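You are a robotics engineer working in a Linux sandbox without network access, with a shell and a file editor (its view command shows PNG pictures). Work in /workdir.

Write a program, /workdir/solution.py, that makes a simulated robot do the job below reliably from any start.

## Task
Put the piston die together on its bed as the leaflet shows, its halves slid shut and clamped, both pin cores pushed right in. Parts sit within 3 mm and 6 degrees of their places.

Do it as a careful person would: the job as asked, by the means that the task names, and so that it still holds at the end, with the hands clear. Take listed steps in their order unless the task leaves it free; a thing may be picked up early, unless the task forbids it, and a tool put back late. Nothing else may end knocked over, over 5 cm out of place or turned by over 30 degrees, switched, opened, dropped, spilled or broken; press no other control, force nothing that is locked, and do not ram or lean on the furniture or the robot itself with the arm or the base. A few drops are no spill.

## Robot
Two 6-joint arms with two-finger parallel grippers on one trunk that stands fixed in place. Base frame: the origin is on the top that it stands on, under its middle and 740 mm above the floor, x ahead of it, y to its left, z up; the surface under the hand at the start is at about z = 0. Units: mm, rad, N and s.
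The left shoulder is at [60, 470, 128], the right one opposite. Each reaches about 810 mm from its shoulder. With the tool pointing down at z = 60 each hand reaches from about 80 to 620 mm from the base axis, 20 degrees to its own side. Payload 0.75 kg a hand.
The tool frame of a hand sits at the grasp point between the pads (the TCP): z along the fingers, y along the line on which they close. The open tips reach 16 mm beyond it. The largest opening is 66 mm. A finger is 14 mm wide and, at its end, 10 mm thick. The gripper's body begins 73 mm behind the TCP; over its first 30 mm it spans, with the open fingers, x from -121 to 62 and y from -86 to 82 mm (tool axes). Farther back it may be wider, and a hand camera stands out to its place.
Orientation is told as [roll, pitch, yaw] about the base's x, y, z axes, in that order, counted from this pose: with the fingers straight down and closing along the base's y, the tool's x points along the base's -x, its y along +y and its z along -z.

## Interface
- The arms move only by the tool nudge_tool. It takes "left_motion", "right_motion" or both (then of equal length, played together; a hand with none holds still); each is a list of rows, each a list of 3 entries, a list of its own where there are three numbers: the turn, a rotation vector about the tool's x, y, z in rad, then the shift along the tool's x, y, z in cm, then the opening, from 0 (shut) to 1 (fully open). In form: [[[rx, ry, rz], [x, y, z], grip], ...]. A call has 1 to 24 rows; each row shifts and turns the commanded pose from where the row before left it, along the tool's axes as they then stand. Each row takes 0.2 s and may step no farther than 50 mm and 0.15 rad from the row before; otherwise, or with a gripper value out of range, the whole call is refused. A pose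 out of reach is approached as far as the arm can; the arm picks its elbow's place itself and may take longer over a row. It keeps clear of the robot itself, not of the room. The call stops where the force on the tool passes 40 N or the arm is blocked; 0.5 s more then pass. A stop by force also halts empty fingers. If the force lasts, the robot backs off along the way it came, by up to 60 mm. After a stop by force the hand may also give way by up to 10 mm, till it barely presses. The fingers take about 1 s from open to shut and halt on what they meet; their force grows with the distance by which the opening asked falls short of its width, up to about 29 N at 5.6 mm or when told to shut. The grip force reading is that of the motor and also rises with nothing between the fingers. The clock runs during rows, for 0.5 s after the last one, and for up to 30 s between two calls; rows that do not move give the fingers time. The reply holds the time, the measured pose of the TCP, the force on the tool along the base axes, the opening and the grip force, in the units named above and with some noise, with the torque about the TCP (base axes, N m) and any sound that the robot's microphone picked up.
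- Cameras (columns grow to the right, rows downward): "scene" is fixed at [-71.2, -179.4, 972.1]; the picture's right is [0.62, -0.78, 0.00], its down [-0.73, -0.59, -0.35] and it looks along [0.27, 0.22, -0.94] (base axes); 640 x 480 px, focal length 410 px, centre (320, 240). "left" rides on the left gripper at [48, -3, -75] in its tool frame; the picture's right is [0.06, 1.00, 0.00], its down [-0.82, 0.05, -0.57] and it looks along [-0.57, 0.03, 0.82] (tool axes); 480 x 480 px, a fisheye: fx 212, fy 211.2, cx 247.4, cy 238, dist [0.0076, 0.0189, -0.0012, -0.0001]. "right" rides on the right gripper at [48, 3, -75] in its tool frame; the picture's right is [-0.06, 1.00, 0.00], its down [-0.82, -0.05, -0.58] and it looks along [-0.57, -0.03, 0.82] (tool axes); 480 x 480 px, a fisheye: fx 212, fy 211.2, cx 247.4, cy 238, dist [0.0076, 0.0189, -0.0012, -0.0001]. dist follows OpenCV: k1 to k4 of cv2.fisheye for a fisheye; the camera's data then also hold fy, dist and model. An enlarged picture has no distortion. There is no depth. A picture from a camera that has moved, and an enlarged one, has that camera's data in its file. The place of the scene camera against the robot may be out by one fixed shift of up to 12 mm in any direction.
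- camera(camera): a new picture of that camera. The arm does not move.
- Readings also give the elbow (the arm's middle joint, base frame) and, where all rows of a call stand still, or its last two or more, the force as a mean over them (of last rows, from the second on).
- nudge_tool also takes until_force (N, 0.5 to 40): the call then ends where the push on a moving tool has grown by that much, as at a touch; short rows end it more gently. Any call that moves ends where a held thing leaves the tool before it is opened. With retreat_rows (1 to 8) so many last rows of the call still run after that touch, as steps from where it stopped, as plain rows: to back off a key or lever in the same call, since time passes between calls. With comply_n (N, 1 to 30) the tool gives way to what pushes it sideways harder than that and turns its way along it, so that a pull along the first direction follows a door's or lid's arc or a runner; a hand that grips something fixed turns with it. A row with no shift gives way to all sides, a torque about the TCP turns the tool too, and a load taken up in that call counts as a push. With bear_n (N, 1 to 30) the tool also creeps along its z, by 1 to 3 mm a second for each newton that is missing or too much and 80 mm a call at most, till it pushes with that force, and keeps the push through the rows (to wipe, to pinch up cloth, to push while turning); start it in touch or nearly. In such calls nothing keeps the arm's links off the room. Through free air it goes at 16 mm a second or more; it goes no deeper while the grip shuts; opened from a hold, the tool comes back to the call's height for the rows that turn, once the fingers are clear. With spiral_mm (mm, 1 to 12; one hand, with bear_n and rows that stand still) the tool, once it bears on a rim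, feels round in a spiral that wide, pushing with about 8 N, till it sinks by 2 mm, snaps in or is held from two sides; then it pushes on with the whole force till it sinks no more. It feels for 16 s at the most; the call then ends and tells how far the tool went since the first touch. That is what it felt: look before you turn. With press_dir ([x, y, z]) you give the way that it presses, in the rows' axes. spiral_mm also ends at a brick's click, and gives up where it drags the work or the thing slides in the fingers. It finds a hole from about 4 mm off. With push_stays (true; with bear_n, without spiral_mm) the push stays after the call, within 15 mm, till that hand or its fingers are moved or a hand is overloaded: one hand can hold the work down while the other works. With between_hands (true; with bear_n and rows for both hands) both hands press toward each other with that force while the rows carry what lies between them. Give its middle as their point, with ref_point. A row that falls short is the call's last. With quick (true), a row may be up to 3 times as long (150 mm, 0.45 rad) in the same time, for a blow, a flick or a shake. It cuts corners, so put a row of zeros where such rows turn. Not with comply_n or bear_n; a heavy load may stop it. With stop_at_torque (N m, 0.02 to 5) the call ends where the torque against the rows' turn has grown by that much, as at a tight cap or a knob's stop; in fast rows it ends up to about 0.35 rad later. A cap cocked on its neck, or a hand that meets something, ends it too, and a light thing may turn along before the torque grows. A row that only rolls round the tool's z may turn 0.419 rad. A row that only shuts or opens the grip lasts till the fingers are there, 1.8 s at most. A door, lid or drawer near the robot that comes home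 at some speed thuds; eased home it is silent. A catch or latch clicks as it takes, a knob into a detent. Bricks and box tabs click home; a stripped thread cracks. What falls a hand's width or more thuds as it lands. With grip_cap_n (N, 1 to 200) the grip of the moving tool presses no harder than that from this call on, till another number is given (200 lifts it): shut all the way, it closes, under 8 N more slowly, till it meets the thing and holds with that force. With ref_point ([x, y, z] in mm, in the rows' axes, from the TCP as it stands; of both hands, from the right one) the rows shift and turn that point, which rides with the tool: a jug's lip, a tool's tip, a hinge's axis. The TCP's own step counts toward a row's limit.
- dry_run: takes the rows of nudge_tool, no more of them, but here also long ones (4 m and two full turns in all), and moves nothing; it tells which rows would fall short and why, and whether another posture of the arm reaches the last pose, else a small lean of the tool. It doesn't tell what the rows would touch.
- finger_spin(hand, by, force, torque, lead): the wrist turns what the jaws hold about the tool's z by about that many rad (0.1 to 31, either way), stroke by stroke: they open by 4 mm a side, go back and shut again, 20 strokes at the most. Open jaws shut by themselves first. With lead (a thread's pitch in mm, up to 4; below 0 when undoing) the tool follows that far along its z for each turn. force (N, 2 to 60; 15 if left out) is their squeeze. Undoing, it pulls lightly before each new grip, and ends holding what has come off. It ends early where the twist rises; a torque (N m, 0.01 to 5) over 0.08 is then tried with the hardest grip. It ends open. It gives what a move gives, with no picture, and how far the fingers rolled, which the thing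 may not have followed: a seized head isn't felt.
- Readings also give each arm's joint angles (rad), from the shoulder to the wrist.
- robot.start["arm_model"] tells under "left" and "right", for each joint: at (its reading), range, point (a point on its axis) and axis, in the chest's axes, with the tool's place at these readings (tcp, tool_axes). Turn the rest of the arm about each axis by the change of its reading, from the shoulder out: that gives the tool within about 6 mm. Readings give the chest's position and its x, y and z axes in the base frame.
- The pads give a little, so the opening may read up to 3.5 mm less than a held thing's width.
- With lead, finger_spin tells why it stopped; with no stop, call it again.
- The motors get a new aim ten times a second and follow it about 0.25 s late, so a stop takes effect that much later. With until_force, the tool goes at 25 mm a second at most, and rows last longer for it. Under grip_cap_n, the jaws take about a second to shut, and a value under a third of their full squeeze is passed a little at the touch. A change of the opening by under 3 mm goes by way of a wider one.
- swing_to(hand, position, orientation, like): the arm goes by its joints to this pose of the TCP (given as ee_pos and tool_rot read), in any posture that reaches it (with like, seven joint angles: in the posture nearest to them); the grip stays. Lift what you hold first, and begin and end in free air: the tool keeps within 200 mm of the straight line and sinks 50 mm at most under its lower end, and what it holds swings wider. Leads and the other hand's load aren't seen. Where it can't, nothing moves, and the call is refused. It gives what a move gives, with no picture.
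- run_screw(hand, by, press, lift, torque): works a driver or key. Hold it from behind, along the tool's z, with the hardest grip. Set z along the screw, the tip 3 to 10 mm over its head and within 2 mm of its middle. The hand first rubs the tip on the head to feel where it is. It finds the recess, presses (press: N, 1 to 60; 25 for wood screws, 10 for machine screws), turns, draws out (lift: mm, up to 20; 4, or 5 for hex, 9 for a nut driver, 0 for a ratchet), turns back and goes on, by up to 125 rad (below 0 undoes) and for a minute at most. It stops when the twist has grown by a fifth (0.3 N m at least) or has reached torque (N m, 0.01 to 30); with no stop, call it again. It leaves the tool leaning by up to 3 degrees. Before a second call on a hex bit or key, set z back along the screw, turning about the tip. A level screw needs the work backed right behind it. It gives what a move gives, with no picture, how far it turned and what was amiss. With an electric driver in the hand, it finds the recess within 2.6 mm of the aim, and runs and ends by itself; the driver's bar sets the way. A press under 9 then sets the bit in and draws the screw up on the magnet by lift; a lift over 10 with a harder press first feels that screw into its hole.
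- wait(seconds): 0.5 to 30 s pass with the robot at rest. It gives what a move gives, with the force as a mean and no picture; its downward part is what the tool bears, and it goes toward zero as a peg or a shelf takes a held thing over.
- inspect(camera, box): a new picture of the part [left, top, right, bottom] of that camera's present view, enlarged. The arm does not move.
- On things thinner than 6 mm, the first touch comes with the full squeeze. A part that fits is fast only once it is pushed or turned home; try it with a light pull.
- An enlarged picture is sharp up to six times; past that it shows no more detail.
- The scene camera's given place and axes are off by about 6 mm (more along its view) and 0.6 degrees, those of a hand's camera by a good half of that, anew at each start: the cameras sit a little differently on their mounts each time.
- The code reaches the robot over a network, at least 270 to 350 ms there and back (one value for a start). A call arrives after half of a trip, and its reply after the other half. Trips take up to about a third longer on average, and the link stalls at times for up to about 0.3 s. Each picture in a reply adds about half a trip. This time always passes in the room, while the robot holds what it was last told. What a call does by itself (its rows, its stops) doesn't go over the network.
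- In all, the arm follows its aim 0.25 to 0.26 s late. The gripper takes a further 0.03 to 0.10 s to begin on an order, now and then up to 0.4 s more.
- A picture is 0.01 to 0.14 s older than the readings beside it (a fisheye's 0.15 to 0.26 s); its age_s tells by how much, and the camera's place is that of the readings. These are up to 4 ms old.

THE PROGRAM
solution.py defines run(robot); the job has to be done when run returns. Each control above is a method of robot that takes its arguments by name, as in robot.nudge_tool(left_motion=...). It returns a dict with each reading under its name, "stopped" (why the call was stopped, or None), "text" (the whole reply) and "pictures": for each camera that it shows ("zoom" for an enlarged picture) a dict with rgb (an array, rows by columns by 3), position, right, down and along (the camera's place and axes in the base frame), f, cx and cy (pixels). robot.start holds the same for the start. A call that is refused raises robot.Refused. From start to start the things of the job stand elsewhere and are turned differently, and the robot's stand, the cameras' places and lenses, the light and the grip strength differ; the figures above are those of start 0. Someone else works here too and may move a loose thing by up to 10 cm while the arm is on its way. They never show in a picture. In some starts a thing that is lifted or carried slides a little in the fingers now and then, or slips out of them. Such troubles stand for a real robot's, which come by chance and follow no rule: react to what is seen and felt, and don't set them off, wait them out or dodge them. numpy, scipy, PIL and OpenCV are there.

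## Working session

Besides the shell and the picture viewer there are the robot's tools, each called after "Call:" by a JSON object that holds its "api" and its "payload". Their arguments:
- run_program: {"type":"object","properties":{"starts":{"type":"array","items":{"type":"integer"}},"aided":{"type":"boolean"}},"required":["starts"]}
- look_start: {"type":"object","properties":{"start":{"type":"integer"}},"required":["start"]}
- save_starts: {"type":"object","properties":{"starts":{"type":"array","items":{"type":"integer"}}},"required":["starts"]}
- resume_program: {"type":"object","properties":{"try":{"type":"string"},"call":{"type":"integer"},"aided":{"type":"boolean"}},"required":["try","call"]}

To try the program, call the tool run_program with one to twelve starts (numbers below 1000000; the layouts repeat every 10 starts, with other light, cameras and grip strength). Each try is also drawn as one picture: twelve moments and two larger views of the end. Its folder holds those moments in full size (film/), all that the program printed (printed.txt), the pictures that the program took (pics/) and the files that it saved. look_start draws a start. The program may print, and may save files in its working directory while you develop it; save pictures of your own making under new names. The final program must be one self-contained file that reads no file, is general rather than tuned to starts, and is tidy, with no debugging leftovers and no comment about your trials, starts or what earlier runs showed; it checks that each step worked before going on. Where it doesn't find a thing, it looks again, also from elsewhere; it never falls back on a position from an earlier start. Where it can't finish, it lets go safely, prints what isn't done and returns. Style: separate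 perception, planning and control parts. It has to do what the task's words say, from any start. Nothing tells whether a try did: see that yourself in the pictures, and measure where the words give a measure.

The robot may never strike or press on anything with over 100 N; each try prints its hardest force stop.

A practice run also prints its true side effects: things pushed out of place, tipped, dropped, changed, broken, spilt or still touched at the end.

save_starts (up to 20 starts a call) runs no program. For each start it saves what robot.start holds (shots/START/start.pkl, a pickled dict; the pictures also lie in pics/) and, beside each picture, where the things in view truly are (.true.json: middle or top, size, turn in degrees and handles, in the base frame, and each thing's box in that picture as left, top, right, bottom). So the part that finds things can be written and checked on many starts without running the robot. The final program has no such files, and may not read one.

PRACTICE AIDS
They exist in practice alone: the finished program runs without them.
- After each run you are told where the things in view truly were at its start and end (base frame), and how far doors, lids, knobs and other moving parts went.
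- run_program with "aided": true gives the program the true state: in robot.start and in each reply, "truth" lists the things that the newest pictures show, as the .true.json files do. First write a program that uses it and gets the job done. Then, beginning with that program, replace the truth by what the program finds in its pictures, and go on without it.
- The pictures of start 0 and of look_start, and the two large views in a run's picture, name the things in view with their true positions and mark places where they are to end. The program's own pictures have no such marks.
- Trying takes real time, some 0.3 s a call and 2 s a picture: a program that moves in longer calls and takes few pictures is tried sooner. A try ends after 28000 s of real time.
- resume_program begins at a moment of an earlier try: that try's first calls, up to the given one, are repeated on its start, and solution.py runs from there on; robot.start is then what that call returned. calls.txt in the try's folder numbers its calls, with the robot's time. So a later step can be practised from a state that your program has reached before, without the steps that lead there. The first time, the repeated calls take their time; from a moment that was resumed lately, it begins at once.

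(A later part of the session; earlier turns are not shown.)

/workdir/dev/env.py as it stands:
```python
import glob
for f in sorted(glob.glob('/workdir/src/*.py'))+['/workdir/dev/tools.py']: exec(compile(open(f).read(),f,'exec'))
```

```bash
cd /workdir && cat src/25_kin.py src/30_vision.py
```

```text
# =============================================================================================
# Models: the arms
# =============================================================================================

POINTING_DOWN = np.diag([-1.0, 1.0, -1.0])


def read_tool(readings, hand):
    turned_by = Rotation.from_euler("xyz", readings[hand + "_tool_rot"]).as_matrix()
    return Pose(readings[hand + "_ee_pos"], turned_by @ POINTING_DOWN)


def read_camera(data):
    return Pose(data["position"], square(np.array([data["right"], data["down"], data["along"]]).T))


class Linkage:
    """An arm's six moving joints, in the base frame."""

    def __init__(self, start, hand):
        model = start["arm_model"][hand]
        chest = Pose(start["chest position"], square(np.array(start["chest axes"]).T))
        self.moving = [i for i, (low, high) in enumerate(model["range"]) if high > low]
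        self.home, self.range, points, axes = (
            np.array(model[key], float)[self.moving] for key in ("at", "range", "point", "axis"))
        self.points, self.axes = chest(points), unit(axes @ chest.R.T)
        self.tool = chest @ Pose(model["tcp"], square(np.array(model["tool_axes"]).T))

    def forward(self, angles):
        """The tool's pose, and the step it makes for a turn of each joint."""
        R, t, points, axes = np.eye(3), np.zeros(3), [], []
        for point, axis, own in zip(self.points, self.axes,
                                    turn(self.axes * (angles - self.home)[:, None])):
            points.append(R @ point + t)
            axes.append(R @ axis)
            R, t = R @ own, R @ (point - own @ point) + t
        tool = Pose(t, R) @ self.tool
        return tool, np.c_[np.cross(axes, tool.t - points), axes].T

    def inverse(self, pose, near):
        """The joint angles next to `near` that give the pose, or come nearest to it."""
        angles, weights = np.array(near, float), np.r_[1, 1, 1, 200, 200, 200]
        for _ in range(40):
            tool, jacobian = self.forward(angles)
            miss, jacobian = pose.minus(tool) * weights, jacobian * weights[:, None]
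            if np.abs(miss).max() < 0.005:
                break
            step = np.linalg.solve(jacobian.T @ jacobian + 4 * np.eye(6), jacobian.T @ miss)
            angles += step * min(1.0, 0.4 / np.abs(step).max())
        return angles


class Calibration:
    """Where an arm's tool and camera truly are for its readings. A Kalman filter follows the
    offsets of the joints, of the tool and of the base, and a rest that passes as the arm moves."""

    PASSING = np.r_[[0.7] * 3, [0.005] * 3]

    def __init__(self, start, hand):
        self.linkage = Linkage(start, hand)
        self.mount = read_tool(start, hand).inverse @ read_camera(start["pictures"][hand])
        self.fingers, self.anchored = Pose(), False
        self.state = np.zeros(24)
        self.covariance = np.diag(np.r_[0.02, 0.02, 0.02, 0.05, 0.05, 0.06, [4.0] * 3, [0.02] * 3,
                                        8.0, 8.0, 3.0, [0.005] * 3, self.PASSING] ** 2)

    def _flange(self, angles):
        joints, tool, base, passing = self.state.reshape(4, 6)
        bare, jacobian = self.linkage.forward(angles + joints)
        return (Pose().stepped(base) @ bare @ Pose().stepped(tool)).stepped(passing), jacobian

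    def tool(self, angles):
        return self._flange(angles)[0] @ self.fingers

    def angles_for(self, pose, near):
        joints, tool, base, passing = self.state.reshape(4, 6)
        bare = (Pose().stepped(base).inverse @ (pose @ self.fingers.inverse).stepped(-passing)
                @ Pose().stepped(tool).inverse)
        return self.linkage.inverse(bare, near + joints) - joints

    @property
    def base(self):
        return Pose().stepped(self.state[12:18])

    @property
    def camera_in_tool(self):
        return self.fingers.inverse @ self.mount

    def _camera(self, angles):
        flange, jacobian = self._flange(angles)
        camera = flange @ self.mount
        slopes = np.c_[jacobian, np.kron(np.eye(2), flange.R), lever(flange.t), np.eye(6)]
        return camera, lever(camera.t - flange.t) @ slopes

    def camera(self, angles):
        pose, slopes = self._camera(angles)
        placement = Placement(pose)
        placement.information = np.linalg.inv(slopes @ self.covariance @ slopes.T)
        return placement

    def learn(self, angles, camera):
        """Takes in a camera's placement that was fitted from this filter's own forecast."""
        _, slopes = self._camera(angles)
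        forecast = slopes @ self.covariance @ slopes.T
        gain = self.covariance @ slopes.T @ np.linalg.inv(forecast)
        for _ in range(3):
            self.state += gain @ camera.pose.minus(self._camera(angles)[0])
        self.covariance += gain @ (camera.covariance - forecast) @ gain.T

    def loosen_base(self, angles):
        """Allows for the bench's frame being taken from a first sight of the bed."""
        if not self.anchored:
            self.covariance[12:18, 12:18] += np.diag([10.0, 10.0, 0.0, 0.0, 0.0, 0.04]) ** 2
        self.anchored = True
        return self.camera(angles).information

    def travel(self, distance):
        kept = np.r_[np.ones(18), np.full(6, 0.85 * math.exp(-distance / 150))]
        drift = np.r_[np.full(6, 0.001 * distance / 300), np.zeros(12)]
        self.state *= kept
        self.covariance = (self.covariance * np.outer(kept, kept)
                           + np.diag(np.r_[drift ** 2, (1 - kept[18:] ** 2) * self.PASSING ** 2]))
# =============================================================================================
# Perception: fitting models to the edges in pictures
# =============================================================================================

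class Placement:
    """A pose to be estimated, with what was believed of it before: a mean and its information."""

    def __init__(self, pose, spread=None, axes=None):
        self.pose = self.prior = pose
        self.information = None if spread is None else information_of(spread, axes)
        self.covariance = None


def information_of(spread, axes=None):
    """Information of spreads along and about three axes (mm, degrees)."""
    spread = np.r_[spread[:3], np.radians(spread[3:])]
    frame = np.kron(np.eye(2), np.eye(3) if axes is None else axes)
    return frame @ np.diag(spread ** -2.0) @ frame.T


class Body:
    """A mesh at a placement. One that isn't matched only hides what lies behind it."""

    def __init__(self, mesh, placement, matched=True, offset=None):
        self.mesh, self.placement, self.matched = mesh, placement, matched
        self.offset = offset or Pose()

    @property
    def pose(self):
        return self.placement.pose @ self.offset


class Picture:
    """One camera picture with its lens. Points are given in the camera's own axes."""

    def __init__(self, data, table=(5.0, 0.16, 0.34), wide=True):
        self.rgb = data["rgb"]
        self.size = np.array(self.rgb.shape[1::-1])
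        self.focal = np.array([data["f"], data.get("fy", data["f"])], float)
        self.centre = np.array([data["cx"], data["cy"]], float) - 0.5
        self.distortion = data["dist"] if data.get("model") == "fisheye" else None
        self.logs = np.log(cv2.GaussianBlur(self.rgb.astype(np.float32), (0, 0), 0.7) + 12.0)
        red, green, blue = self.logs.transpose(2, 0, 1)
        self.colours = np.dstack([self.logs.mean(2), red - green, green - blue])
        wooden = ((np.abs(self.colours - [5.1, 0.17, 0.34]) < [0.7, 0.13, 0.14])).all(2)
        self.table = np.median(self.colours[wooden], 0) if wide and wooden.sum() > 2000 else table

    def without_dark(self):
        """A copy in which all that is much darker than the table looks alike."""
        flat = copy.copy(self)
        flat.logs = np.dstack([np.clip(self.colours[..., 0] - self.table[0], -0.6, -0.25) * 3] * 3)
        return flat

    def _bent(self, angle):
        return angle * (1 + sum(k * angle ** (2 * i + 2) for i, k in enumerate(self.distortion)))

    def project(self, points):
        if self.distortion is None:
            return self.centre + self.focal * points[..., :2] / np.maximum(points[..., 2:], 1e-3)
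        radius = np.linalg.norm(points[..., :2], axis=-1, keepdims=True) + 1e-9
        angle = np.arctan2(radius, points[..., 2:])
        return self.centre + self.focal * self._bent(angle) * points[..., :2] / radius

    def rays(self, pixels):
        flat = (np.asarray(pixels, float) - self.centre) / self.focal
        if self.distortion is None:
            return unit(np.c_[flat, np.ones(len(flat))])
        radius = np.linalg.norm(flat, axis=1, keepdims=True) + 1e-9
        angles = np.linspace(0, 1.8, 400)
        angle = np.interp(radius, self._bent(angles), angles)
        return np.c_[np.sin(angle) * flat / radius, np.cos(angle)]

    def shows(self, pixels, margin=3):
        inside = ((pixels > margin) & (pixels < self.size - 1 - margin)).all(-1)
        if self.distortion is not None:
            inside &= np.linalg.norm(pixels - self.centre, axis=-1) < 240 - margin
        return inside

    def sample(self, image, pixels):
        grid = pixels.astype(np.float32)
        return cv2.remap(image, grid[..., 0], grid[..., 1], cv2.INTER_LINEAR,
                         borderMode=cv2.BORDER_REPLICATE)

    def likeness(self, pixels, material):
        """How much the colour at a grid of pixels is like the material's, from 0 to 1."""
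        middle, spread = COLOURS[material]
        miss = (((self.sample(self.colours, pixels) - self.table - middle) / spread) ** 2).sum(-1)
        return (1 / (1 + (miss / 2) ** 2)).astype(np.float32)


def cast(bodies, eye, rays):
    """What each ray meets first: its distance, the body's number, the normal and the material."""
    depth, owner = np.full(len(rays), 1e5), np.full(len(rays), -1)
    normal, material = np.zeros((len(rays), 3)), np.zeros(len(rays), int)
    for number, body in enumerate(bodies):
        pose = body.pose
        distance, face = body.mesh.cast(pose.inverse(eye), rays @ pose.R)
        closer = distance < depth
        depth[closer], owner[closer] = distance[closer], number
        normal[closer] = body.mesh.normals[face[closer]] @ pose.R.T
        material[closer] = body.mesh.materials[face[closer]]
    return depth, owner, normal, material


class EdgePoints:
    """Points along those edges of the bodies that should show in a picture."""

    def __init__(self, picture, camera, bodies, spacing=6.0):
        self.picture, self.camera, self.bodies = picture, camera, bodies
        found = [self._candidates(number, body, spacing)
                 for number, body in enumerate(bodies) if body.matched]
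        self.owner, self.edge, self.fraction, self.local, self.tangent = (
            np.concatenate(column) for column in zip(*found))
        self.materials = np.zeros((len(self.owner), 2), int)
        self.normal = np.zeros((len(self.owner), 2))
        seen = self.in_camera()
        self.keep(picture.shows(picture.project(seen)) & (seen[:, 2] > 5))
        self._keep_visible()

    def __len__(self):
        return len(self.owner)

    def _candidates(self, number, body, spacing):
        mesh, to_camera = body.mesh, self.camera.pose.inverse @ body.pose
        eye = to_camera.inverse.t
        facing = (mesh.normals @ eye > mesh.offsets)[mesh.edge_faces]
        edges = np.flatnonzero((facing[:, 0] != facing[:, 1]) | (mesh.sharp & facing.all(1)))
        start, end = (mesh.points[mesh.edges[edges, k]] for k in range(2))
        pixels = np.linalg.norm(unit(end - eye) - unit(start - eye), axis=1) * self.picture.focal[0]
        counts = np.diff(np.r_[0, np.floor(np.cumsum(pixels / spacing) + 0.5)]).astype(int)
        which = np.repeat(np.arange(len(edges)), counts)
        rank = np.arange(len(which)) - np.repeat(np.cumsum(counts) - counts, counts)
        fraction = (rank + 0.5) / counts[which]
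        span = (end - start)[which]
        return (np.full(len(which), number), edges[which], fraction,
                start[which] + fraction[:, None] * span, unit(span))

    def keep(self, mask):
        for name in ("owner", "edge", "fraction", "local", "tangent", "materials", "normal"):
            setattr(self, name, getattr(self, name)[mask])

    def in_world(self, along=0.0):
        points = self.local + along * self.tangent
        for number in np.unique(self.owner):
            points[self.owner == number] = self.bodies[number].pose(points[self.owner == number])
        return points

    def in_camera(self, along=0.0):
        return self.camera.pose.inverse(self.in_world(along))

    def pixels(self):
        return self.picture.project(self.in_camera())

    def _keep_visible(self):
        """Looks just beside each point on both sides, and keeps it where the two differ."""
        pose, count = self.camera.pose, len(self)
        seen = self.in_camera()
        pixels, distance = self.picture.project(seen), np.linalg.norm(seen, axis=1)
        along = unit(self.picture.project(self.in_camera(0.05)) - pixels)
        self.normal = along[:, ::-1] * [1, -1]
        beside = np.concatenate([pixels - 0.7 * self.normal, pixels + 0.7 * self.normal])
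        rays = self.picture.rays(beside) @ pose.R.T
        rays, depth, owner, normal, material = (value.reshape(2, count, *value.shape[1:])
                                                for value in (rays, *cast(self.bodies, pose.t, rays)))
        slack = 0.4 + 2.0 * distance / self.picture.focal[0]
        off_face = np.abs(((pose(seen) - pose.t - rays * depth[..., None]) * normal).sum(2))
        own = owner == self.owner
        unhidden = ((depth > distance - slack) | (off_face < np.where(own, 0.8, 0.05))).all(0) & own.any(0)
        differs = ((material[0] != material[1]) | ((normal[0] * normal[1]).sum(1) < 0.87)
                   | (np.abs(depth[0] - depth[1]) > 2 * slack + 1.5))
        self.materials = material.T
        self.keep(unhidden & differs)

    def profiles(self, reach):
        """At each pixel up to `reach` across each point: the strength of the picture's edges,
        whether one runs the right way there, and the brightness."""
        pixels, steps = self.pixels(), np.arange(-reach - 2, reach + 3)
        line = pixels[:, None] + steps[None, :, None] * self.normal[:, None]
        along = self.normal[:, None, ::-1] * [1, -1]
        rows = [self.picture.sample(self.picture.logs, line + k * along) for k in (-1.5, 0, 1.5)]
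        colour = sum(rows) / 3
        change = colour[:, 2:] - colour[:, :-2]
        light = change.mean(2)
        strength = np.sqrt(light ** 2 + 3.0 * ((change - light[..., None]) ** 2).sum(2))
        lengthwise = np.abs(rows[2] - rows[0]).mean(2)[:, 1:-1]
        aligned = (strength > 0.9 * lengthwise) & self.picture.shows(line[:, 1:-1], 1)
        return strength, aligned, np.exp(colour).mean(2)

    def search(self, reach, hypotheses=3):
        """Notes the picture's best edges across each point, and how much each is to be trusted."""
        strength, aligned, brightness = self.profiles(reach)
        middle = strength[:, 1:-1]
        peak = (middle > strength[:, :-2]) & (middle >= strength[:, 2:]) & aligned[:, 1:-1]
        trust = np.where(peak, np.clip((middle - 0.025) / (middle + 0.08), 0, 1), 0)
        steepness = np.log((strength + 1e-4) * (brightness[:, 2:] + brightness[:, :-2]))
        before, middle, after = steepness[:, :-2], steepness[:, 1:-1], steepness[:, 2:]
        place = np.arange(-reach, reach + 1) + np.clip(
            0.5 * (before - after) / np.minimum(before - 2 * middle + after, -0.1), -1.3, 1.3)
        rank = trust * np.exp(-0.5 * (np.arange(-reach, reach + 1) / reach) ** 2)
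        best = np.argsort(-rank, axis=1)[:, :hypotheses]
        self.trust = np.take_along_axis(trust, best, 1)
        self.found = (np.where(self.trust > 0, np.take_along_axis(place, best, 1), 0)
                      + (self.pixels() * self.normal).sum(1)[:, None])

    def misses(self):
        return self.found - (self.pixels() * self.normal).sum(1)[:, None]

    def pull(self, blur):
        """Each point's weight and its way to the edges that it may belong to, in pixels."""
        miss = self.misses()
        share = self.trust * np.exp(-0.5 * (miss / blur) ** 2)
        total = share.sum(1)
        return total / (total + 0.15), (share * miss).sum(1) / (total + 1e-9)

    def slopes(self):
        """For each free placement, how its six steps move each point across its edge."""
        seen, world, pose = self.in_camera(), self.in_world(), self.camera.pose
        here = self.picture.project(seen)
        slope = np.stack([((self.picture.project(seen + 0.01 * axis) - here) * self.normal).sum(1)
                          for axis in np.eye(3)], 1) * 100 @ pose.R.T
        result = {}
        if self.camera.information is not None:
            result[self.camera] = -np.c_[slope, np.cross(world - pose.t, slope)]
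        for number in np.unique(self.owner):
            placement = self.bodies[number].placement
            if placement.information is not None:
                own = (self.owner == number)[:, None]
                rows = own * np.c_[slope, np.cross(world - placement.pose.t, slope)]
                result[placement] = result.get(placement, 0) + rows
        return result

    def support(self, body=None, within=1.3):
        """How many of a body's points lie on an edge of the picture, and how many were sought."""
        own = np.ones(len(self), bool) if body is None else self.owner == self.bodies.index(body)
        hit = ((self.trust > 0.1) & (np.abs(self.misses()) < within)).any(1)
        return int((hit & own).sum()), int(own.sum())


def adjust(point_sets, blurs):
    """Moves all free placements till the points lie on the edges found, ever more narrowly."""
    for blur in blurs:
        terms = [(points.slopes(), *points.pull(blur)) for points in point_sets if len(points)]
        free = list({placement: None for slopes, _, _ in terms for placement in slopes})
        if not free:
            return
        slots = {placement: slice(6 * i, 6 * i + 6) for i, placement in enumerate(free)}
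        matrix, vector = np.zeros((6 * len(free),) * 2), np.zeros(6 * len(free))
        for slopes, weight, way in terms:
            rows = np.zeros((len(way), len(vector)))
            for placement, block in slopes.items():
                rows[:, slots[placement]] = block
            weight = weight / (1.5 * max(blur, 1.0)) ** 2
            matrix += rows.T @ (rows * weight[:, None])
            vector += rows.T @ (weight * way)
        for placement, slot in slots.items():
            matrix[slot, slot] += placement.information
            vector[slot] += placement.information @ placement.prior.minus(placement.pose)
        covariance = np.linalg.inv(matrix)
        step = covariance @ vector
        for placement, slot in slots.items():
            placement.pose = placement.pose.stepped(step[slot])
            placement.covariance = covariance[slot, slot]


def fit(views, reaches=(10, 4), spacing=6.0):
    """Fits the free placements to views (picture, camera, bodies); gives their edge points."""
    for reach in reaches:
        point_sets = [EdgePoints(picture, camera, bodies, spacing)
                      for picture, camera, bodies in views]
        for points in point_sets:
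            if len(points):
                points.search(int(reach))
            else:
                points.trust = points.found = np.zeros((0, 1))
        adjust(point_sets, np.geomspace(reach / 2, max(0.8, reach / 8), 6))
    return point_sets


def best_shift(points, reach):
    """The shift in the picture, up to `reach` pixels, that lays the most points on edges."""
    strength, aligned, _ = points.profiles(int(reach * 1.5))
    score = (strength / (strength + 0.15) * aligned).astype(np.float32)
    score = cv2.GaussianBlur(cv2.dilate(score, np.ones((1, 3))), (7, 1), 1.5)
    score -= cv2.blur(score, (21, 1))
    steps = np.arange(-reach, reach + 1, max(1, reach // 20))
    shifts = np.stack(np.meshgrid(steps, steps), -1).reshape(-1, 2)
    column = np.rint(points.normal @ shifts.T).astype(int) + score.shape[1] // 2
    return shifts[np.argmax(np.take_along_axis(score, column, 1).sum(0))]
```

```bash
cd /workdir && cat src/35_find.py src/40_eye.py
```

```text
# =============================================================================================
# Perception: finding things and keeping track of them
# =============================================================================================

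# How far a thing's place may be from the last estimate (mm and degrees, along and about x, y, z).
FIXED = (0.15, 0.15, 0.02, 0.01, 0.01, 0.1)
STANDING = (1.5, 1.5, 0.3, 0.2, 0.2, 1.5)
SEATED = (0.4, 0.4, 0.4, 0.7, 0.7, 0.7)
GUESSED = (6.0, 6.0, 0.3, 0.2, 0.2, 10.0)
FREE = (4.0, 4.0, 4.0, 6.0, 6.0, 6.0)


def covariance_of(spread):
    return np.linalg.inv(information_of(spread))


class Thing:
    """A part or fixture on the bench; its pose is None while it isn't known to lie anywhere."""

    def __init__(self, name):
        self.name, self.kind = name, KINDS[name]
        self.pose = self.covariance = self.drift = self.lost_at = None
        self.loose = name != "bed" and name not in SEATS
        self.sighted = self.doubted = self.fitted = self.fallen = False
        self.way_out = UP

    def put(self, pose, spread, drift):
        self.pose, self.covariance, self.drift = pose, covariance_of(spread), drift
        self.doubted = False

    def lose(self, at):
        self.pose, self.lost_at, self.way_out = None, at, UP

    def body(self, matched=True):
        placement = Placement(self.pose)
        if matched and self.drift is not None:
            placement.information = np.linalg.inv(self.covariance + covariance_of(self.drift))
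        return Body(self.kind.mesh, placement, matched)

    @property
    def centre(self):
        return self.pose(self.kind.mesh.centre)


class View:
    """A picture, the camera's placement, and the bodies that ride with the camera."""

    def __init__(self, picture, camera, riders):
        self.picture, self.camera, self.riders = picture, camera, riders

    def fixed(self):
        camera = Placement(self.camera.pose)
        return View(self.picture, camera,
                    [Body(body.mesh, camera, False, body.offset) for body in self.riders])

    def with_bodies(self, bodies):
        return self.picture, self.camera, bodies + self.riders

    def pixels(self, points):
        return self.picture.project(self.camera.pose.inverse(points))

    def sees(self, pixels, known=()):
        """Whether a grid of pixels lies in the picture, clear of the gripper and known bodies."""
        grid = np.stack(np.meshgrid(*(np.arange(1.5, n, 4) for n in self.picture.size)), -1)
        pose = self.camera.pose
        rays = self.picture.rays(grid.reshape(-1, 2)) @ pose.R.T
        clear = (cast(self.riders + list(known), pose.t, rays)[1] < 0).reshape(grid.shape[:2])
        near = self.picture.sample(cv2.blur(clear.astype(np.float32), (2, 2), anchor=(0, 0)), (pixels - 3.5) / 4)
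        return (near > 0.8) & self.picture.shows(pixels)

    def colour_match(self, body, others):
        """How well the visible surface of a body has its colours, and how much of it is visible."""
        kind_points = body.mesh.points[body.mesh.fans]
        random = np.random.default_rng(0)
        area = np.linalg.norm(np.cross(*(kind_points[:, k] - kind_points[:, 0] for k in (1, 2))), axis=1)
        chosen = kind_points[random.choice(len(area), 400, p=area / area.sum())]
        points = body.pose((random.dirichlet([1, 1, 1], 400)[:, :, None] * chosen).sum(1))
        eye, pixels = self.camera.pose.t, self.pixels(points)
        rays = unit(points - eye)
        on_body = cast([body], eye, rays)[1] == 0
        _, owner, _, materials = cast([body] + others + self.riders, eye, rays)
        seen = (owner == 0) & self.picture.shows(pixels)
        likeness = np.zeros(len(points))
        for material in np.unique(materials[seen]):
            own = seen & (materials == material)
            likeness[own] = self.picture.likeness(pixels[None, own], material)[0]
        return likeness.sum() / max(seen.sum(), 1), seen.sum() / max(on_body.sum(), 1)


def aim_camera(view, bodies, reach):
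    """Turns the camera so that the bodies' edges shift onto the picture's."""
    points = EdgePoints(*view.with_bodies(bodies), 8.0)
    if len(points) > 20:
        middle = points.pixels().mean(0)
        old, new = view.picture.rays([middle, middle + best_shift(points, reach)])
        view.camera.pose = view.camera.pose @ Pose(R=turn(np.cross(new, old)))


class Search:
    """Looks for a kind of thing in a view, by laying its outline over a map of the colours."""

    AREA = (-90.0, 560.0, -560.0, 560.0)

    def __init__(self, view, kind, height, known):
        self.eye, self.kind, self.height = view.camera.pose.t, kind, height
        x0, x1, y0, y1 = self.AREA
        self.corner, self.cell = np.array([x0, y0]), kind.spacing / 0.8
        self.reach = int(1.25 * kind.whole.radius / self.cell) + 6
        grid = np.stack(np.meshgrid(np.arange(x0, x1, self.cell), np.arange(y0, y1, self.cell),
                                    [height], indexing="ij"), -1)[:, :, 0]
        pixels = view.pixels(grid)
        seen = view.sees(pixels, known) & (unit(self.eye - grid)[..., 2] > 0.55)
        self.maps = {material: np.where(seen, view.picture.likeness(pixels, material),
                                        np.float32(0.55 if material == TABLE else 0.15))
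                     for material in [TABLE, *np.unique(kind.looks[1])]}

    def _templates(self, pose, eye):
        """For each material, weights that reward it where it should show: the table's round about."""
        points, materials, reach = pose(self.kind.looks[0]), self.kind.looks[1], self.reach
        order = np.argsort(points[:, 2])
        flat = eye + (points - eye) * (self.height - eye[2]) / np.minimum(points[:, 2:] - eye[2], -20)
        cells = np.rint((flat[order, :2] - pose(self.kind.whole.centre)[:2]) / self.cell)
        cells = np.clip(cells.astype(int) + reach, 0, 2 * reach)
        shown = np.zeros((2 * reach + 1,) * 2, np.uint8)
        shown[cells[:, 0], cells[:, 1]] = materials[order]
        inside = (shown != TABLE).astype(np.uint8)
        halo = cv2.dilate(inside, np.ones((9, 9))) > cv2.dilate(inside, np.ones((3, 3)))
        counts = {material: (shown == material).sum() for material in self.maps if material != TABLE}
        total = sum(math.sqrt(count) for count in counts.values())
        weights = {material: 0.5 * (shown == material) / (math.sqrt(max(count, 1)) * total)
                   for material, count in counts.items()}
        weights[TABLE] = 0.5 * (halo / halo.sum() - inside / inside.sum())
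        return weights

    def _score(self, maps, weights):
        return sum(cv2.filter2D(maps[material], -1, weights[material].astype(np.float32),
                                borderType=cv2.BORDER_REPLICATE) for material in maps)

    def _resting(self, R, cell, floor):
        middle = self.corner + self.cell * np.array(cell) - (R @ self.kind.whole.centre)[:2]
        return Pose(np.r_[middle, floor - (self.kind.whole.points @ R[2]).min()], R)

    def _seeds(self, turns, floor, count):
        """The cells where the thing, seen from straight above, fits best in some turn."""
        merit = np.max([self._score(self.maps, self._templates(self._resting(R, (0, 0), floor),
                                                               np.r_[self.corner, 1e5]))
                        for R in turns[::2]], 0)
        merit = cv2.GaussianBlur(merit, (0, 0), 1.0)
        peaks = np.argwhere(merit == cv2.dilate(merit, np.ones((self.reach // 2 * 2 + 1,) * 2)))
        return [cell for cell in peaks[np.argsort(-merit[tuple(peaks.T)])[:count]]
                if merit[tuple(cell)] > 0.6 * merit.max()]

    def matches(self, turns, floor, seeds=4):
        """(score, pose) of the best place round each seed for each turn."""
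        found, play = [], self.reach // 2
        for cell in self._seeds(turns, floor, seeds):
            low = np.maximum(cell - self.reach - play, 0)
            window = tuple(slice(*ends) for ends in zip(low, cell + self.reach + play + 1))
            maps = {material: image[window] for material, image in self.maps.items()}
            for R in turns:
                score = self._score(maps, self._templates(self._resting(R, cell, floor), self.eye))
                best = low + np.unravel_index(score.argmax(), score.shape)
                found.append((float(score.max()), self._resting(R, best, floor)))
        return found


def turns_of(kind, rest=np.eye(3), span=360.0):
    """The different turns of a thing that rests this way up."""
    upright = abs(rest[2, 2]) > 0.9
    if upright and kind.repeats == 0:
        return [rest]
    span = min(span, 360.0 / kind.repeats if upright else 360.0)
    count = math.ceil(span / np.clip(800 / kind.whole.radius, 6, 20))
    return [about_z(span * ((k + 0.5) / count - 0.5)) @ rest for k in range(count)]


def candidates(views, kind, turns, known, floor=0.0, count=5):
    """The likeliest distinct poses of a kind of thing in the views, beside the known bodies."""
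    height = floor + np.ptp(kind.whole.points @ turns[0][2]) / 2
    found = [match for view in views for match in Search(view, kind, height, known).matches(turns, floor)]
    best = []
    for score, pose in sorted(found, key=lambda match: -match[0]):
        apart = [pose.minus(other) for other in best]
        if score > 0.25 and all(np.linalg.norm(step[:3]) > 12 or np.linalg.norm(step[3:]) > 0.5
                                for step in apart):
            best.append(pose)
        if len(best) == count:
            break
    return best


def judge(views, mesh, placement, others, reaches=(8, 4, 3)):
    """Fits a body to views whose cameras are known. Gives its share of edges that are found
    and how well its colours match, in the views that show enough of it."""
    body = Body(mesh, placement)
    views = [view.fixed() for view in views]
    views = [view for view in views if view.colour_match(body, others)[1] > 0.25]
    if not views:
        return 0.0, 0.0
    point_sets = fit([view.with_bodies([body] + others) for view in views], reaches, 3.0)
    hit, sought = np.sum([points.support(body) for points in point_sets], 0)
    colour, visible = np.array([view.colour_match(body, others) for view in views]).T
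    return hit / max(sought, 15), float(colour @ visible / max(visible.sum(), 1e-6))


def find_leaflet(views, known):
    """The leaflet's pose: its foot is where, ahead of the bed, bare table gives way to paper."""
    cell, corner = 4.0, np.array([200.0, -480.0])
    grid = np.stack(np.meshgrid(np.arange(corner[0], 660, cell), np.arange(corner[1], 481, cell),
                                [0.0], indexing="ij"), -1)[:, :, 0]
    paper, count = 0.0, 0.3
    for view in views:
        pixels = view.pixels(grid)
        seen = view.sees(pixels, known)
        paper = paper + seen * (view.picture.likeness(pixels, CREAM) - view.picture.likeness(pixels, TABLE))
        count = count + seen
    paper = np.float32(paper / count)
    offsets = np.stack(np.meshgrid(np.arange(-40, 41), np.arange(-70, 71), [0], indexing="ij"), -1)[:, :, 0]
    best = (0.0, None)
    for yaw in np.arange(-26, 26.1, 1.5):
        x, y, _ = np.moveaxis(cell * offsets @ about_z(yaw), -1, 0)
        card, round_about = (x > 0) & (x < 30) & (abs(y) < 214), (abs(x) < 30) & (abs(y) < 260)
        score = cv2.filter2D(paper, -1, np.float32(2.0 * card - round_about) / round_about.sum(),
                             borderType=cv2.BORDER_CONSTANT)
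        if score.max() > best[0]:
            x, y = corner + cell * np.array(np.unravel_index(score.argmax(), score.shape))
            best = (score.max(), placed(x, y, 0, yaw))
    return best[1] if best[0] > 0.15 else None
# =============================================================================================
# Perception: the camera on a hand
# =============================================================================================

# How far a held thing may have moved in the fingers, along and about the tool's axes.
GRIPPED = (0.3, 0.3, 0.5, 0.7, 1.2, 0.7)
CLOSED_ON = (1.5, 1.5, 0.4, 2.0, 2.0, 4.0)
SLIPPED = (1.5, 0.6, 4.0, 2.0, 8.0, 2.0)


class Bench:
    """What is known of the things on the table."""

    def __init__(self):
        self.bed, self.leaflet = Thing("bed"), None
        self.things = [self.bed]

    def add(self, name):
        self.things.append(Thing(name))
        return self.things[-1]

    def known(self, *but):
        return [thing for thing in self.things if thing.pose is not None and thing not in but]

    def missing(self):
        return [thing for thing in self.things if thing.pose is None or thing.doubted]

    def scenery(self, *but):
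        card = [Body(KINDS["leaflet"].mesh, Placement(self.leaflet), False)] if self.leaflet else []
        return card + [thing.body(False) for thing in self.known(*but) if not thing.doubted]

    def find(self, thing, views, rests=(np.eye(3),), floor=0.0):
        """Seeks a thing that lies one of these ways up. A rack brings its parts with it."""
        kind, others, best = thing.kind, self.scenery(thing), (0.0, None)
        for rest in rests:
            for pose in candidates(views, kind, turns_of(kind, rest), others, floor):
                placement = Placement(pose, GUESSED)
                edges, colour = judge(views, kind.whole, placement, others)
                if edges > 0.62 and colour > 0.5 and edges + colour > best[0]:
                    best = (edges + colour, placement.pose)
                if best[0] > 1.5:
                    break
        if best[0]:
            thing.put(best[1], (2.0, 2.0, 0.3, 0.2, 0.2, 2.0), STANDING if thing.loose else FIXED)
            for name, seat in SEATS.get(thing.name, []):
                self.add(name).put(thing.pose @ seat, (2.0, 2.0, 0.4, 0.7, 0.7, 2.0), SEATED)
        return best[0] > 0


def gripper_bodies(placement, tool, gap, matched=False):
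    """The gripper's bodies, where the tool has this pose within the placement."""
    sides = [tool @ side @ Pose([0, gap / 2, 0]) for side in (Pose(), MIRROR)]
    return ([Body(FINGER, placement, matched, side) for side in sides]
            + [Body(KNUCKLE, placement, False, side) for side in sides]
            + [Body(PALM, placement, False, tool)])


class Eye:
    """Keeps an arm's calibration, the things' places and the held thing's pose up to date."""

    def __init__(self, robot, bench, arm):
        self.robot, self.bench, self.arm, self.calibration = robot, bench, arm, arm.calibration
        self.lens, self.last = Picture(robot.start["pictures"][arm.hand]), None
        self.finger_pictures = []
        self.measure_fingers(self.lens)

    def snap(self, focus=None, size=170):
        """A new view: the whole picture, or the part round a point enlarged."""
        arm = self.arm
        if focus is None:
            data = self.robot.camera(camera=arm.hand)["pictures"][arm.hand]
        else:
            pixel = self.lens.project(self.calibration.camera(arm.angles).pose.inverse(focus))
            corner = np.clip(pixel - size / 2, 60, 420 - size).astype(int)
            box = np.r_[corner, corner + size].tolist()
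            data = self.robot.inspect(camera=arm.hand, box=box)["pictures"]["zoom"]
        picture = Picture(data, self.lens.table, focus is None)
        if focus is None:
            self.lens = picture
        camera, tool = self.calibration.camera(arm.angles), self.calibration.camera_in_tool.inverse
        riders = gripper_bodies(camera, tool, arm.gap)
        if arm.held:
            riders.append(Body(arm.held.kind.mesh, camera, False, tool @ arm.hold))
        self.last = View(picture, camera, riders)
        return self.last

    def locate(self, view, widen=1.0):
        """Fits the camera and the known things to a view. Tells whether that worked."""
        things = self.bench.known()
        bodies = [thing.body(not thing.doubted) for thing in things]
        spread = np.sqrt(np.diag(np.linalg.inv(view.camera.information)))
        reach = widen * 3 * view.picture.focal[0] * (spread[:3].max() / 200 + spread[3:].max())
        aim_camera(view, bodies, int(np.clip(reach, 8, 60)))
        points, = fit([view.with_bodies(bodies)], (8 * widen, 4, 3), 5.0)
        hit, sought = points.support()
        if hit < 30 or hit < 0.5 * sought:
            view.camera.pose = view.camera.prior
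            return False
        self.calibration.learn(self.arm.angles, view.camera)
        for thing, body in zip(things, bodies):
            hit, sought = points.support(body)
            thing.sighted = sought >= 12 and hit >= 0.55 * sought
            if thing.sighted and thing.drift is not None:
                thing.pose, thing.covariance = body.pose, body.placement.covariance
            elif thing.loose and not thing.fitted and sought >= 25 and hit < 0.35 * sought:
                thing.doubted = True
        return True

    def locate_by_bed(self, view):
        """Finds the bed in a view whose camera may be far from where it is thought to be."""
        bed, forecast = self.bench.bed, view.camera.pose
        for apparent in candidates([view], bed.kind, turns_of(bed.kind, span=48), [], count=3):
            placement = Placement(bed.pose or apparent, None if bed.pose else (40, 40, 0.01, 0.01, 0.01, 20))
            view.camera.pose = placement.pose @ apparent.inverse @ forecast
            body = Body(bed.kind.mesh, placement)
            aim_camera(view, [body], 20)
            hit, sought = fit([view.with_bodies([body])], (16, 12, 8, 5, 3), 4.0)[0].support()
            if hit > 60 and hit > 0.65 * sought:
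                bed.pose = body.pose
                view.camera.information = self.calibration.loosen_base(self.arm.angles)
                view.camera.prior = forecast
                fit([view.with_bodies([bed.body()])], (4, 3), 4.0)
                self.calibration.learn(self.arm.angles, view.camera)
                return True
        view.camera.pose = forecast
        return False

    def look(self, focus=None):
        """Takes a picture and learns from it. Gives the view, or None if it couldn't be placed."""
        view = self.snap(focus)
        located = self.calibration.anchored and (self.locate(view) or self.locate(view, 2.5))
        if not located and focus is None:
            located = self.locate_by_bed(view)
        return view if located else None

    def measure(self, thing, poses):
        """Looks closely at a thing just let go of, and fits it from the first of the poses, or from
        another that suits the picture much better. Gives the pose, or None if it isn't there."""
        view, mesh = self.look(poses[0](thing.kind.mesh.centre)) or self.last, thing.kind.mesh
        best = (0.3, None)
        for pose in poses:
            placement = Placement(pose, (0.5, 0.5, 1.0, 1.0, 1.0, 1.0))
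            edges, colour = judge([view], mesh, placement, self.bench.scenery(), (6, 3))
            if edges - 0.12 * (pose is not poses[0]) > best[0] and colour > 0.2:
                best = (edges, placement.pose)
            if best[0] > 0.68:
                break
        return best[1]

    def measure_fingers(self, picture):
        """Learns where the empty fingers lie before the camera: first from their bare outline."""
        self.finger_pictures.append((picture, self.arm.gap))
        mount, camera, fits = self.calibration.mount, Placement(Pose()), []
        for first, reaches in ((Pose(), (24, 16, 10, 5)), (self.calibration.fingers, (4,))):
            placement = Placement(Pose(), (4.0, 4.0, 4.0, 0.4, 0.4, 0.4))
            placement.pose = mount.inverse @ first @ mount
            views = [(picture, camera, gripper_bodies(placement, mount.inverse, gap, True))
                     for picture, gap in self.finger_pictures]
            fit([(picture.without_dark(), *rest) for picture, *rest in views], reaches, 4.0)
            fits.append((sum(points.support()[0] for points in fit(views, (3, 2), 4.0)), placement))
        self.calibration.fingers = mount @ max(fits, key=lambda one: one[0])[1].pose @ mount.inverse

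    def _fit_held(self, view, spread, reaches, first=Pose()):
        """Fits the held part to a view. Gives its edges found and sought, and its pose in the tool."""
        arm, camera = self.arm, Placement(view.camera.pose)
        tool = camera.pose @ self.calibration.camera_in_tool.inverse
        placement = Placement(tool @ Pose(PAD), spread, tool.R)
        placement.pose = placement.pose @ first
        body = Body(arm.held.kind.mesh, placement, True, Pose(-PAD) @ arm.gripped)
        others = self.bench.scenery() + gripper_bodies(Placement(tool), Pose(), arm.gap)
        points, = fit([(view.picture, camera, [body] + others)], reaches, 4.0)
        return (*points.support(within=1.6), tool.inverse @ body.pose)

    def see_gripped(self, view):
        """Finds how the fingers have moved the part in closing on it."""
        self.see_held(view, CLOSED_ON)
        self.arm.gripped = self.arm.hold

    def see_held(self, view, spread=GRIPPED):
        """Finds how the held part lies in the fingers. Tells whether it shows there."""
        arm = self.arm
        hit, sought, arm.hold = self._fit_held(view, spread, (8, 5, 3))
        firsts = [Pose()] if hit > 0.6 * sought else [
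            Pose([0, 0, z], about_y(lean)) for z in (0, 4) for lean in (0, -12, 12)]
        slipped = max((self._fit_held(view, SLIPPED, (16, 10, 6, 3), first) for first in firsts),
                      key=lambda one: one[0] / (one[1] + 20))
        if slipped[0] / (slipped[1] + 20) > hit / (sought + 20) + 0.08:
            hit, sought, arm.hold = slipped
            arm.gripped = arm.hold
        return hit > max(15, 0.4 * sought)
```

```bash
cd /workdir && cat src/45_plan.py; cat tmp/v.py; cat tmp/c.py
```

```text
# =============================================================================================
# Planning: grasps and routes
# =============================================================================================

ALL_ROUND = tuple(range(0, 360, 15))
ALONG_X, ALONG_Y = (90, 270), (0, 180)
LEANS = (0, 10, -10, 20, -20, 32, -32)

# For each part: where the fingertips close on it, at which turns about its z, its width there,
# and the leans of the hand about the line of closing.
GRIPS = {
    "side core": [((0, 11.8, 21.0), ALONG_Y, 10.9, LEANS)],
    "wedge core": [((0, 0, 15.0), ALONG_X, 38.2, LEANS)],
    "left half": [((-6, 30.5, 42.0), ALONG_Y, 11.5, LEANS[:5])],
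    "right half": [((-6, -30.5, 42.0), ALONG_Y, 11.5, LEANS[:5])],
    "clamp": [((0, 0, 26.5), ALONG_X, 15.8, LEANS), ((0, 0, 24.0), ALONG_Y, 30.0, LEANS)],
    "pin core": [((0, 0, 10.0), ALONG_Y, 21.2, [90 + lean for lean in LEANS])],
    "dowel": [((0, 0, 20.5), ALL_ROUND, 9.9, LEANS)],
    "ring insert": [((0, 0, 7.0), ALL_ROUND, 51.8, LEANS[:5])],
    "foam filter": [((0, 0, 13.5), ALL_ROUND, 24.0, LEANS)],
    "crown die": [((0, 0, 16.0), ALL_ROUND, 37.7, LEANS)],
    "pouring cup": [((0, 0, 35.0), ALL_ROUND, 41.5, LEANS)],
    "feeder sleeve": [((0, 0, 23.0), ALL_ROUND, 26.1, LEANS)],
}

# The squeeze for parts that may not bear the full one (N).
GENTLY = {"foam filter": 10}

HULLS = [Mesh(moved(finger_faces(), Pose([0, 0, FINGERTIPS[2] - 16]))), KNUCKLE]
BODY_HULLS = [Mesh(prism(rectangle(-121, 62, -86, 86), -135, -71, BLACK)),
              Mesh(prism(oblong(55, 55), -260, -135, BLACK))]


def robot_points():
    """Points on the trunk's pole and on the arms' bases, in the base frame."""
    pole = [at_height(circle(radius, -0.17 * max(z - 40, 0)), z)
            for z in range(0, 420, 8) for radius in [52 if z < 40 else 36 if z < 100 else 22]]
    bases = [at_height(circle(radius, 60, y, 72), z) for y in (-470, 470)
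             for z in range(0, 200, 8) for radius in ((105, 95, 85, 75) if z < 24 else (70,))]
    return np.concatenate(pole + bases)


ROBOT_POINTS = robot_points()


class Obstacles:
    """Points on all that the gripper must keep clear of."""

    def __init__(self, bench, base, *but):
        low = [thing.pose(thing.kind.points) for thing in bench.known(*but)]
        tall = [base(ROBOT_POINTS)] + ([bench.leaflet(KINDS["leaflet"].points)] if bench.leaflet else [])
        self.low, self.tall = np.concatenate(low + [np.zeros((1, 3))]), np.concatenate(tall)

    @staticmethod
    def _distance(points, tool, opening):
        local = tool.inverse(points[np.abs(points[:, :2] - tool.t[:2]).max(1) < 230])
        beside = np.c_[local[:, 0], np.abs(local[:, 1]) - opening / 2, local[:, 2]]
        least = 30.0
        for hulls, cloud in ((HULLS, beside), (BODY_HULLS, local)):
            for hull in hulls:
                near = cloud[((cloud > hull.low - least) & (cloud < hull.high + least)).all(1)]
                if len(near):
                    least = min(least, (near @ hull.normals.T - hull.offsets).max(1).min())
        return least

    def room(self, tool, opening):
        """How far the gripper is from the things and the table, and, less a margin, from the rest."""
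        lowest = min(tool(hull.points + [0, side * opening / 2, 0])[:, 2].min()
                     for hull in HULLS[:1] + BODY_HULLS for side in (-1, 1))
        return min(self._distance(self.low, tool, opening), 3 * lowest, self.headroom(tool, opening))

    def headroom(self, tool, opening):
        return (self._distance(self.tall, tool, opening) - 4) / 2

    def height_near(self, *places):
        """The height of the tallest thing near the line through the places."""
        tops = [HALF_HEIGHT]
        for start, end in zip(places, places[1:]):
            along = np.clip((self.low[:, :2] - start[:2]) @ unit(end[:2] - start[:2]),
                            0, np.linalg.norm(end[:2] - start[:2]))
            off = self.low[:, :2] - start[:2] - along[:, None] * unit(end[:2] - start[:2])
            tops.append(self.low[np.linalg.norm(off, axis=1) < 100, 2].max(initial=0))
        return max(tops)


def line(start, end, step=35.0):
    """Poses along a straight move, one for each row."""
    change = end.minus(start)
    count = math.ceil(max(np.linalg.norm(change[:3]) / step, np.linalg.norm(change[3:]) / 0.12,
                          1e-6))
    return [start.toward(end, k / count) for k in range(1, count + 1)]


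def posture_for(calibration, pose):
    """The joint angles for a pose with the elbow up and the forearm unrolled."""
    linkage = calibration.linkage
    reach = (pose.t - 200 * pose.R[:, 2] - linkage.points[1])[:2]
    home = (linkage.points[4] - linkage.points[1])[:2]
    waist = linkage.home[0] + linkage.axes[0, 2] * math.radians(wrap(math.degrees(
        math.atan2(reach[1], reach[0]) - math.atan2(home[1], home[0]))))
    guess = np.array([waist, 0.0, 1.6, 0.0, 1.5, 0.0])
    tool, jacobian = linkage.forward(guess)
    twist = tool.R.T @ pose.R
    guess[5] = math.radians(Pose(R=twist).yaw) * np.sign(jacobian[3:, 5] @ tool.R[:, 2])
    angles = calibration.angles_for(pose, guess)
    angles[5] = wrap(angles[5], 2 * math.pi)
    return angles


def strain(calibration, pose):
    """How near a pose takes the arm to the ends of its joints: 0 if far, infinite if beyond."""
    angles = posture_for(calibration, pose)
    margins = np.min([angles - calibration.linkage.range[:, 0], calibration.linkage.range[:, 1] - angles], 0)
    margins[2] = min(margins[2], 0.6 * angles[2] - 0.1)
    missed = np.linalg.norm(calibration.tool(angles).t - pose.t) > 1
    return math.inf if missed or margins.min() < 0.08 else 12 * np.maximum(0.35 - margins, 0).sum()


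def sweep(calibration, start, end):
    """Poses along the straight line from start to end, turning each joint the way that it can."""
    first, last = posture_for(calibration, start), posture_for(calibration, end)
    change = end.minus(start)
    count = 1 + math.ceil(max(np.linalg.norm(change[:3]) / 38, np.linalg.norm(change[3:]) / 0.125,
                              abs(last[5] - first[5]) / 0.14))
    shares = np.r_[(np.arange(count) + 0.5) / count, 1]
    turns = [calibration.tool(first + share * (last - first)).R for share in shares[:-1]] + [end.R]
    return [Pose(start.t + share * change[:3], R) for share, R in zip(shares, turns)]


def route(calibration, obstacles, start, end, hanging, opening):
    """Poses from start to end: up, over the things and round the tall obstacles, and down."""
    middle = np.array([200.0, np.clip((start.t[1] + end.t[1]) / 2, -220, 220), 0.0])
    best = (-math.inf, None)
    for stops in ([], [start.R], [end.R], [start.R, end.R]):
        corners = [start] + [Pose(middle, R) for R in stops] + [end]
        height = obstacles.height_near(*(corner.t for corner in corners)) + hanging + 25
        corners = [corner.shifted(UP * max(0.0, height - corner.t[2])) for corner in corners]
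        over = [pose for here, there in zip(corners, corners[1:]) for pose in sweep(calibration, here, there)]
        room = min(obstacles.headroom(pose, opening) for pose in over)
        if room > best[0] + 1:
            best = (room, line(start, corners[0], 25) + over + line(corners[-1], end, 20))
        if room > min(8, *(obstacles.headroom(corners[k], opening) - 1 for k in (0, -1))):
            break
    return best[1]


def vantages(calibration, obstacles, point, side):
    """Poses of the tool from which its camera looks down on a point of the table."""
    for share in (0.0, 0.4):
        x, y = point[:2] + share * ([220, 150 * side] - point[:2])
        poses = [Pose([x, y, 170], about_z(side * yaw) @ POINTING_DOWN) for yaw in (-20, -80, 40, -140)]
        yield from [pose for pose in poses
                    if strain(calibration, pose) < 3 and obstacles.headroom(pose, FULL_GAP) > 4][:2]


class Grasp:
    """A way to move a part: the tool's pose on it, the openings in which the fingers come and go,
    and the turn about its z that the part is to end with."""

    def __init__(self, pose, width):
        self.pose, self.width, self.release = pose, width, min(width + 7, FULL_GAP)
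        self.cost = self.opening = self.spin = None


def levelled(thing):
    """A thing's pose; a round one that lies is rolled so that its y is level and its x points down."""
    if thing.kind.repeats or thing.pose.tilt < 45 or thing.pose.tilt > 135:
        return thing.pose
    across = unit(np.cross(UP, thing.pose.R[:, 2]))
    return Pose(thing.pose.t, np.c_[np.cross(across, thing.pose.R[:, 2]), across, thing.pose.R[:, 2]])


def plan_grasps(calibration, obstacles, thing, places):
    """Ways to take a thing from where it lies through the places, the best first."""
    costs = {}

    def cost_of(tool, opening, rises):
        key = (*np.round(tool.t, 1), *np.round(tool.R, 2).flat, opening)
        if key not in costs:
            lean = 180 - tool.tilt
            costs[key] = math.inf if lean > 50 else lean / 8 + max(
                strain(calibration, tool.shifted(UP * rise)) for rise in (0, 65))
            if math.isfinite(costs[key]):
                room = min(obstacles.room(tool.shifted(UP * rise), opening) for rise in rises)
                costs[key] += 16 / (min(room, 10) + 1) if room > 0.3 else 40 - 4 * room
        return costs[key]

    grasps, repeats = [], thing.kind.repeats
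    for point, spins, width, leans in GRIPS[thing.name]:
        for spin, lean in itertools.product(spins, leans):
            R = about_z(spin) @ POINTING_DOWN @ about_y(lean)
            grasp = Grasp(Pose(point - R @ PAD, R), width)
            grasp.cost, grasp.opening = min(
                (cost_of(thing.pose @ grasp.pose, opening, (0, 8, 20, 40)) + extra, opening)
                for opening, extra in ((min(width + 14, FULL_GAP), 0), (grasp.release, 2)))
            if math.isfinite(grasp.cost):
                cost, grasp.spin = min(
                    (max(cost_of(place @ placed(yaw=turned_by) @ grasp.pose, grasp.release, (0, 10, 25))
                         for place in places), turned_by)
                    for turned_by in (range(0, 360, 360 // repeats) if repeats else ALL_ROUND))
                grasp.cost += cost
                grasps.append(grasp)
    return sorted((grasp for grasp in grasps if grasp.cost < 75), key=lambda grasp: grasp.cost)
# v.py RUN[:start] calls... : raw + dotted overlay, enlarged 
import sys; exec(open('/workdir/dev/env.py').read())
a=sys.argv[1].split(':'); R=Run(int(a[0]),*(a[1:])); ims=[]
for c in sys.argv[2:]:
    c,*cr=map(int,c.split(',')); x,y,s=cr or (0,0,480)
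    v=R.view(c)
    for b in v[2]: b.placement.information=None
    v[1].information=None
    ps=fit([v],(3,),7)[0]; k=640/s
    im=cv2.resize(gam(v[0].rgb,.65)[y:y+s,x:x+s],(640,640),interpolation=cv2.INTER_CUBIC)
    for u in ps.pixels(): cv2.circle(im,tuple(np.rint((u+.5-[x,y])*k-.5).astype(int).tolist()),1,(0,255,0),-1)
    cv2.putText(im,str(c),(4,16),0,.5,(255,255,0),1); ims.append(im)
n=min(len(ims),2 if len(ims)<=4 else 3)
while len(ims)%n: ims.append(ims[0]*0)
cv2.imwrite('/workdir/tmp/m.png',np.vstack([np.hstack(ims[i:i+n]) for i in range(0,len(ims),n)])[...,::-1])
import sys,glob,pickle,numpy as np
np.set_printoptions(precision=1,suppress=True,linewidth=200)
run=glob.glob('/workdir/runs/%03d_start%s'%(int(sys.argv[1].split(':')[0]),(sys.argv[1].split(':')+['*'])[1]))[0]; a,b=int(sys.argv[2]),int(sys.argv[3])
L=pickle.load(open(run+'/log.pkl','rb')); base=L[0][1].get('base',0)
for i,(n,k,r) in enumerate(L):
    if a<=i+base<=b and n=='nudge_tool':
        h='left' if 'left_motion' in k else 'right'; m=k[h+'_motion']
        print(i+base,f"t{r['t']:.0f}",h[0],len(m),f'g{m[-1][2]*66:.0f}',{x:y for x,y in k.items() if 'motion' not in x} or '',np.array(r[h+'_ee_pos']),'F',np.array(r[h+'_contact_force']),'gap',r[h+'_finger_gap'],r[h+'_grasp_force'],r['stopped'] or '',r.get('sound') or '', r['text'][:int(sys.argv[4])] if len(sys.argv)>4 else '')
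    elif a<=i+base<=b and len(sys.argv)>4: print(i+base,n)
```

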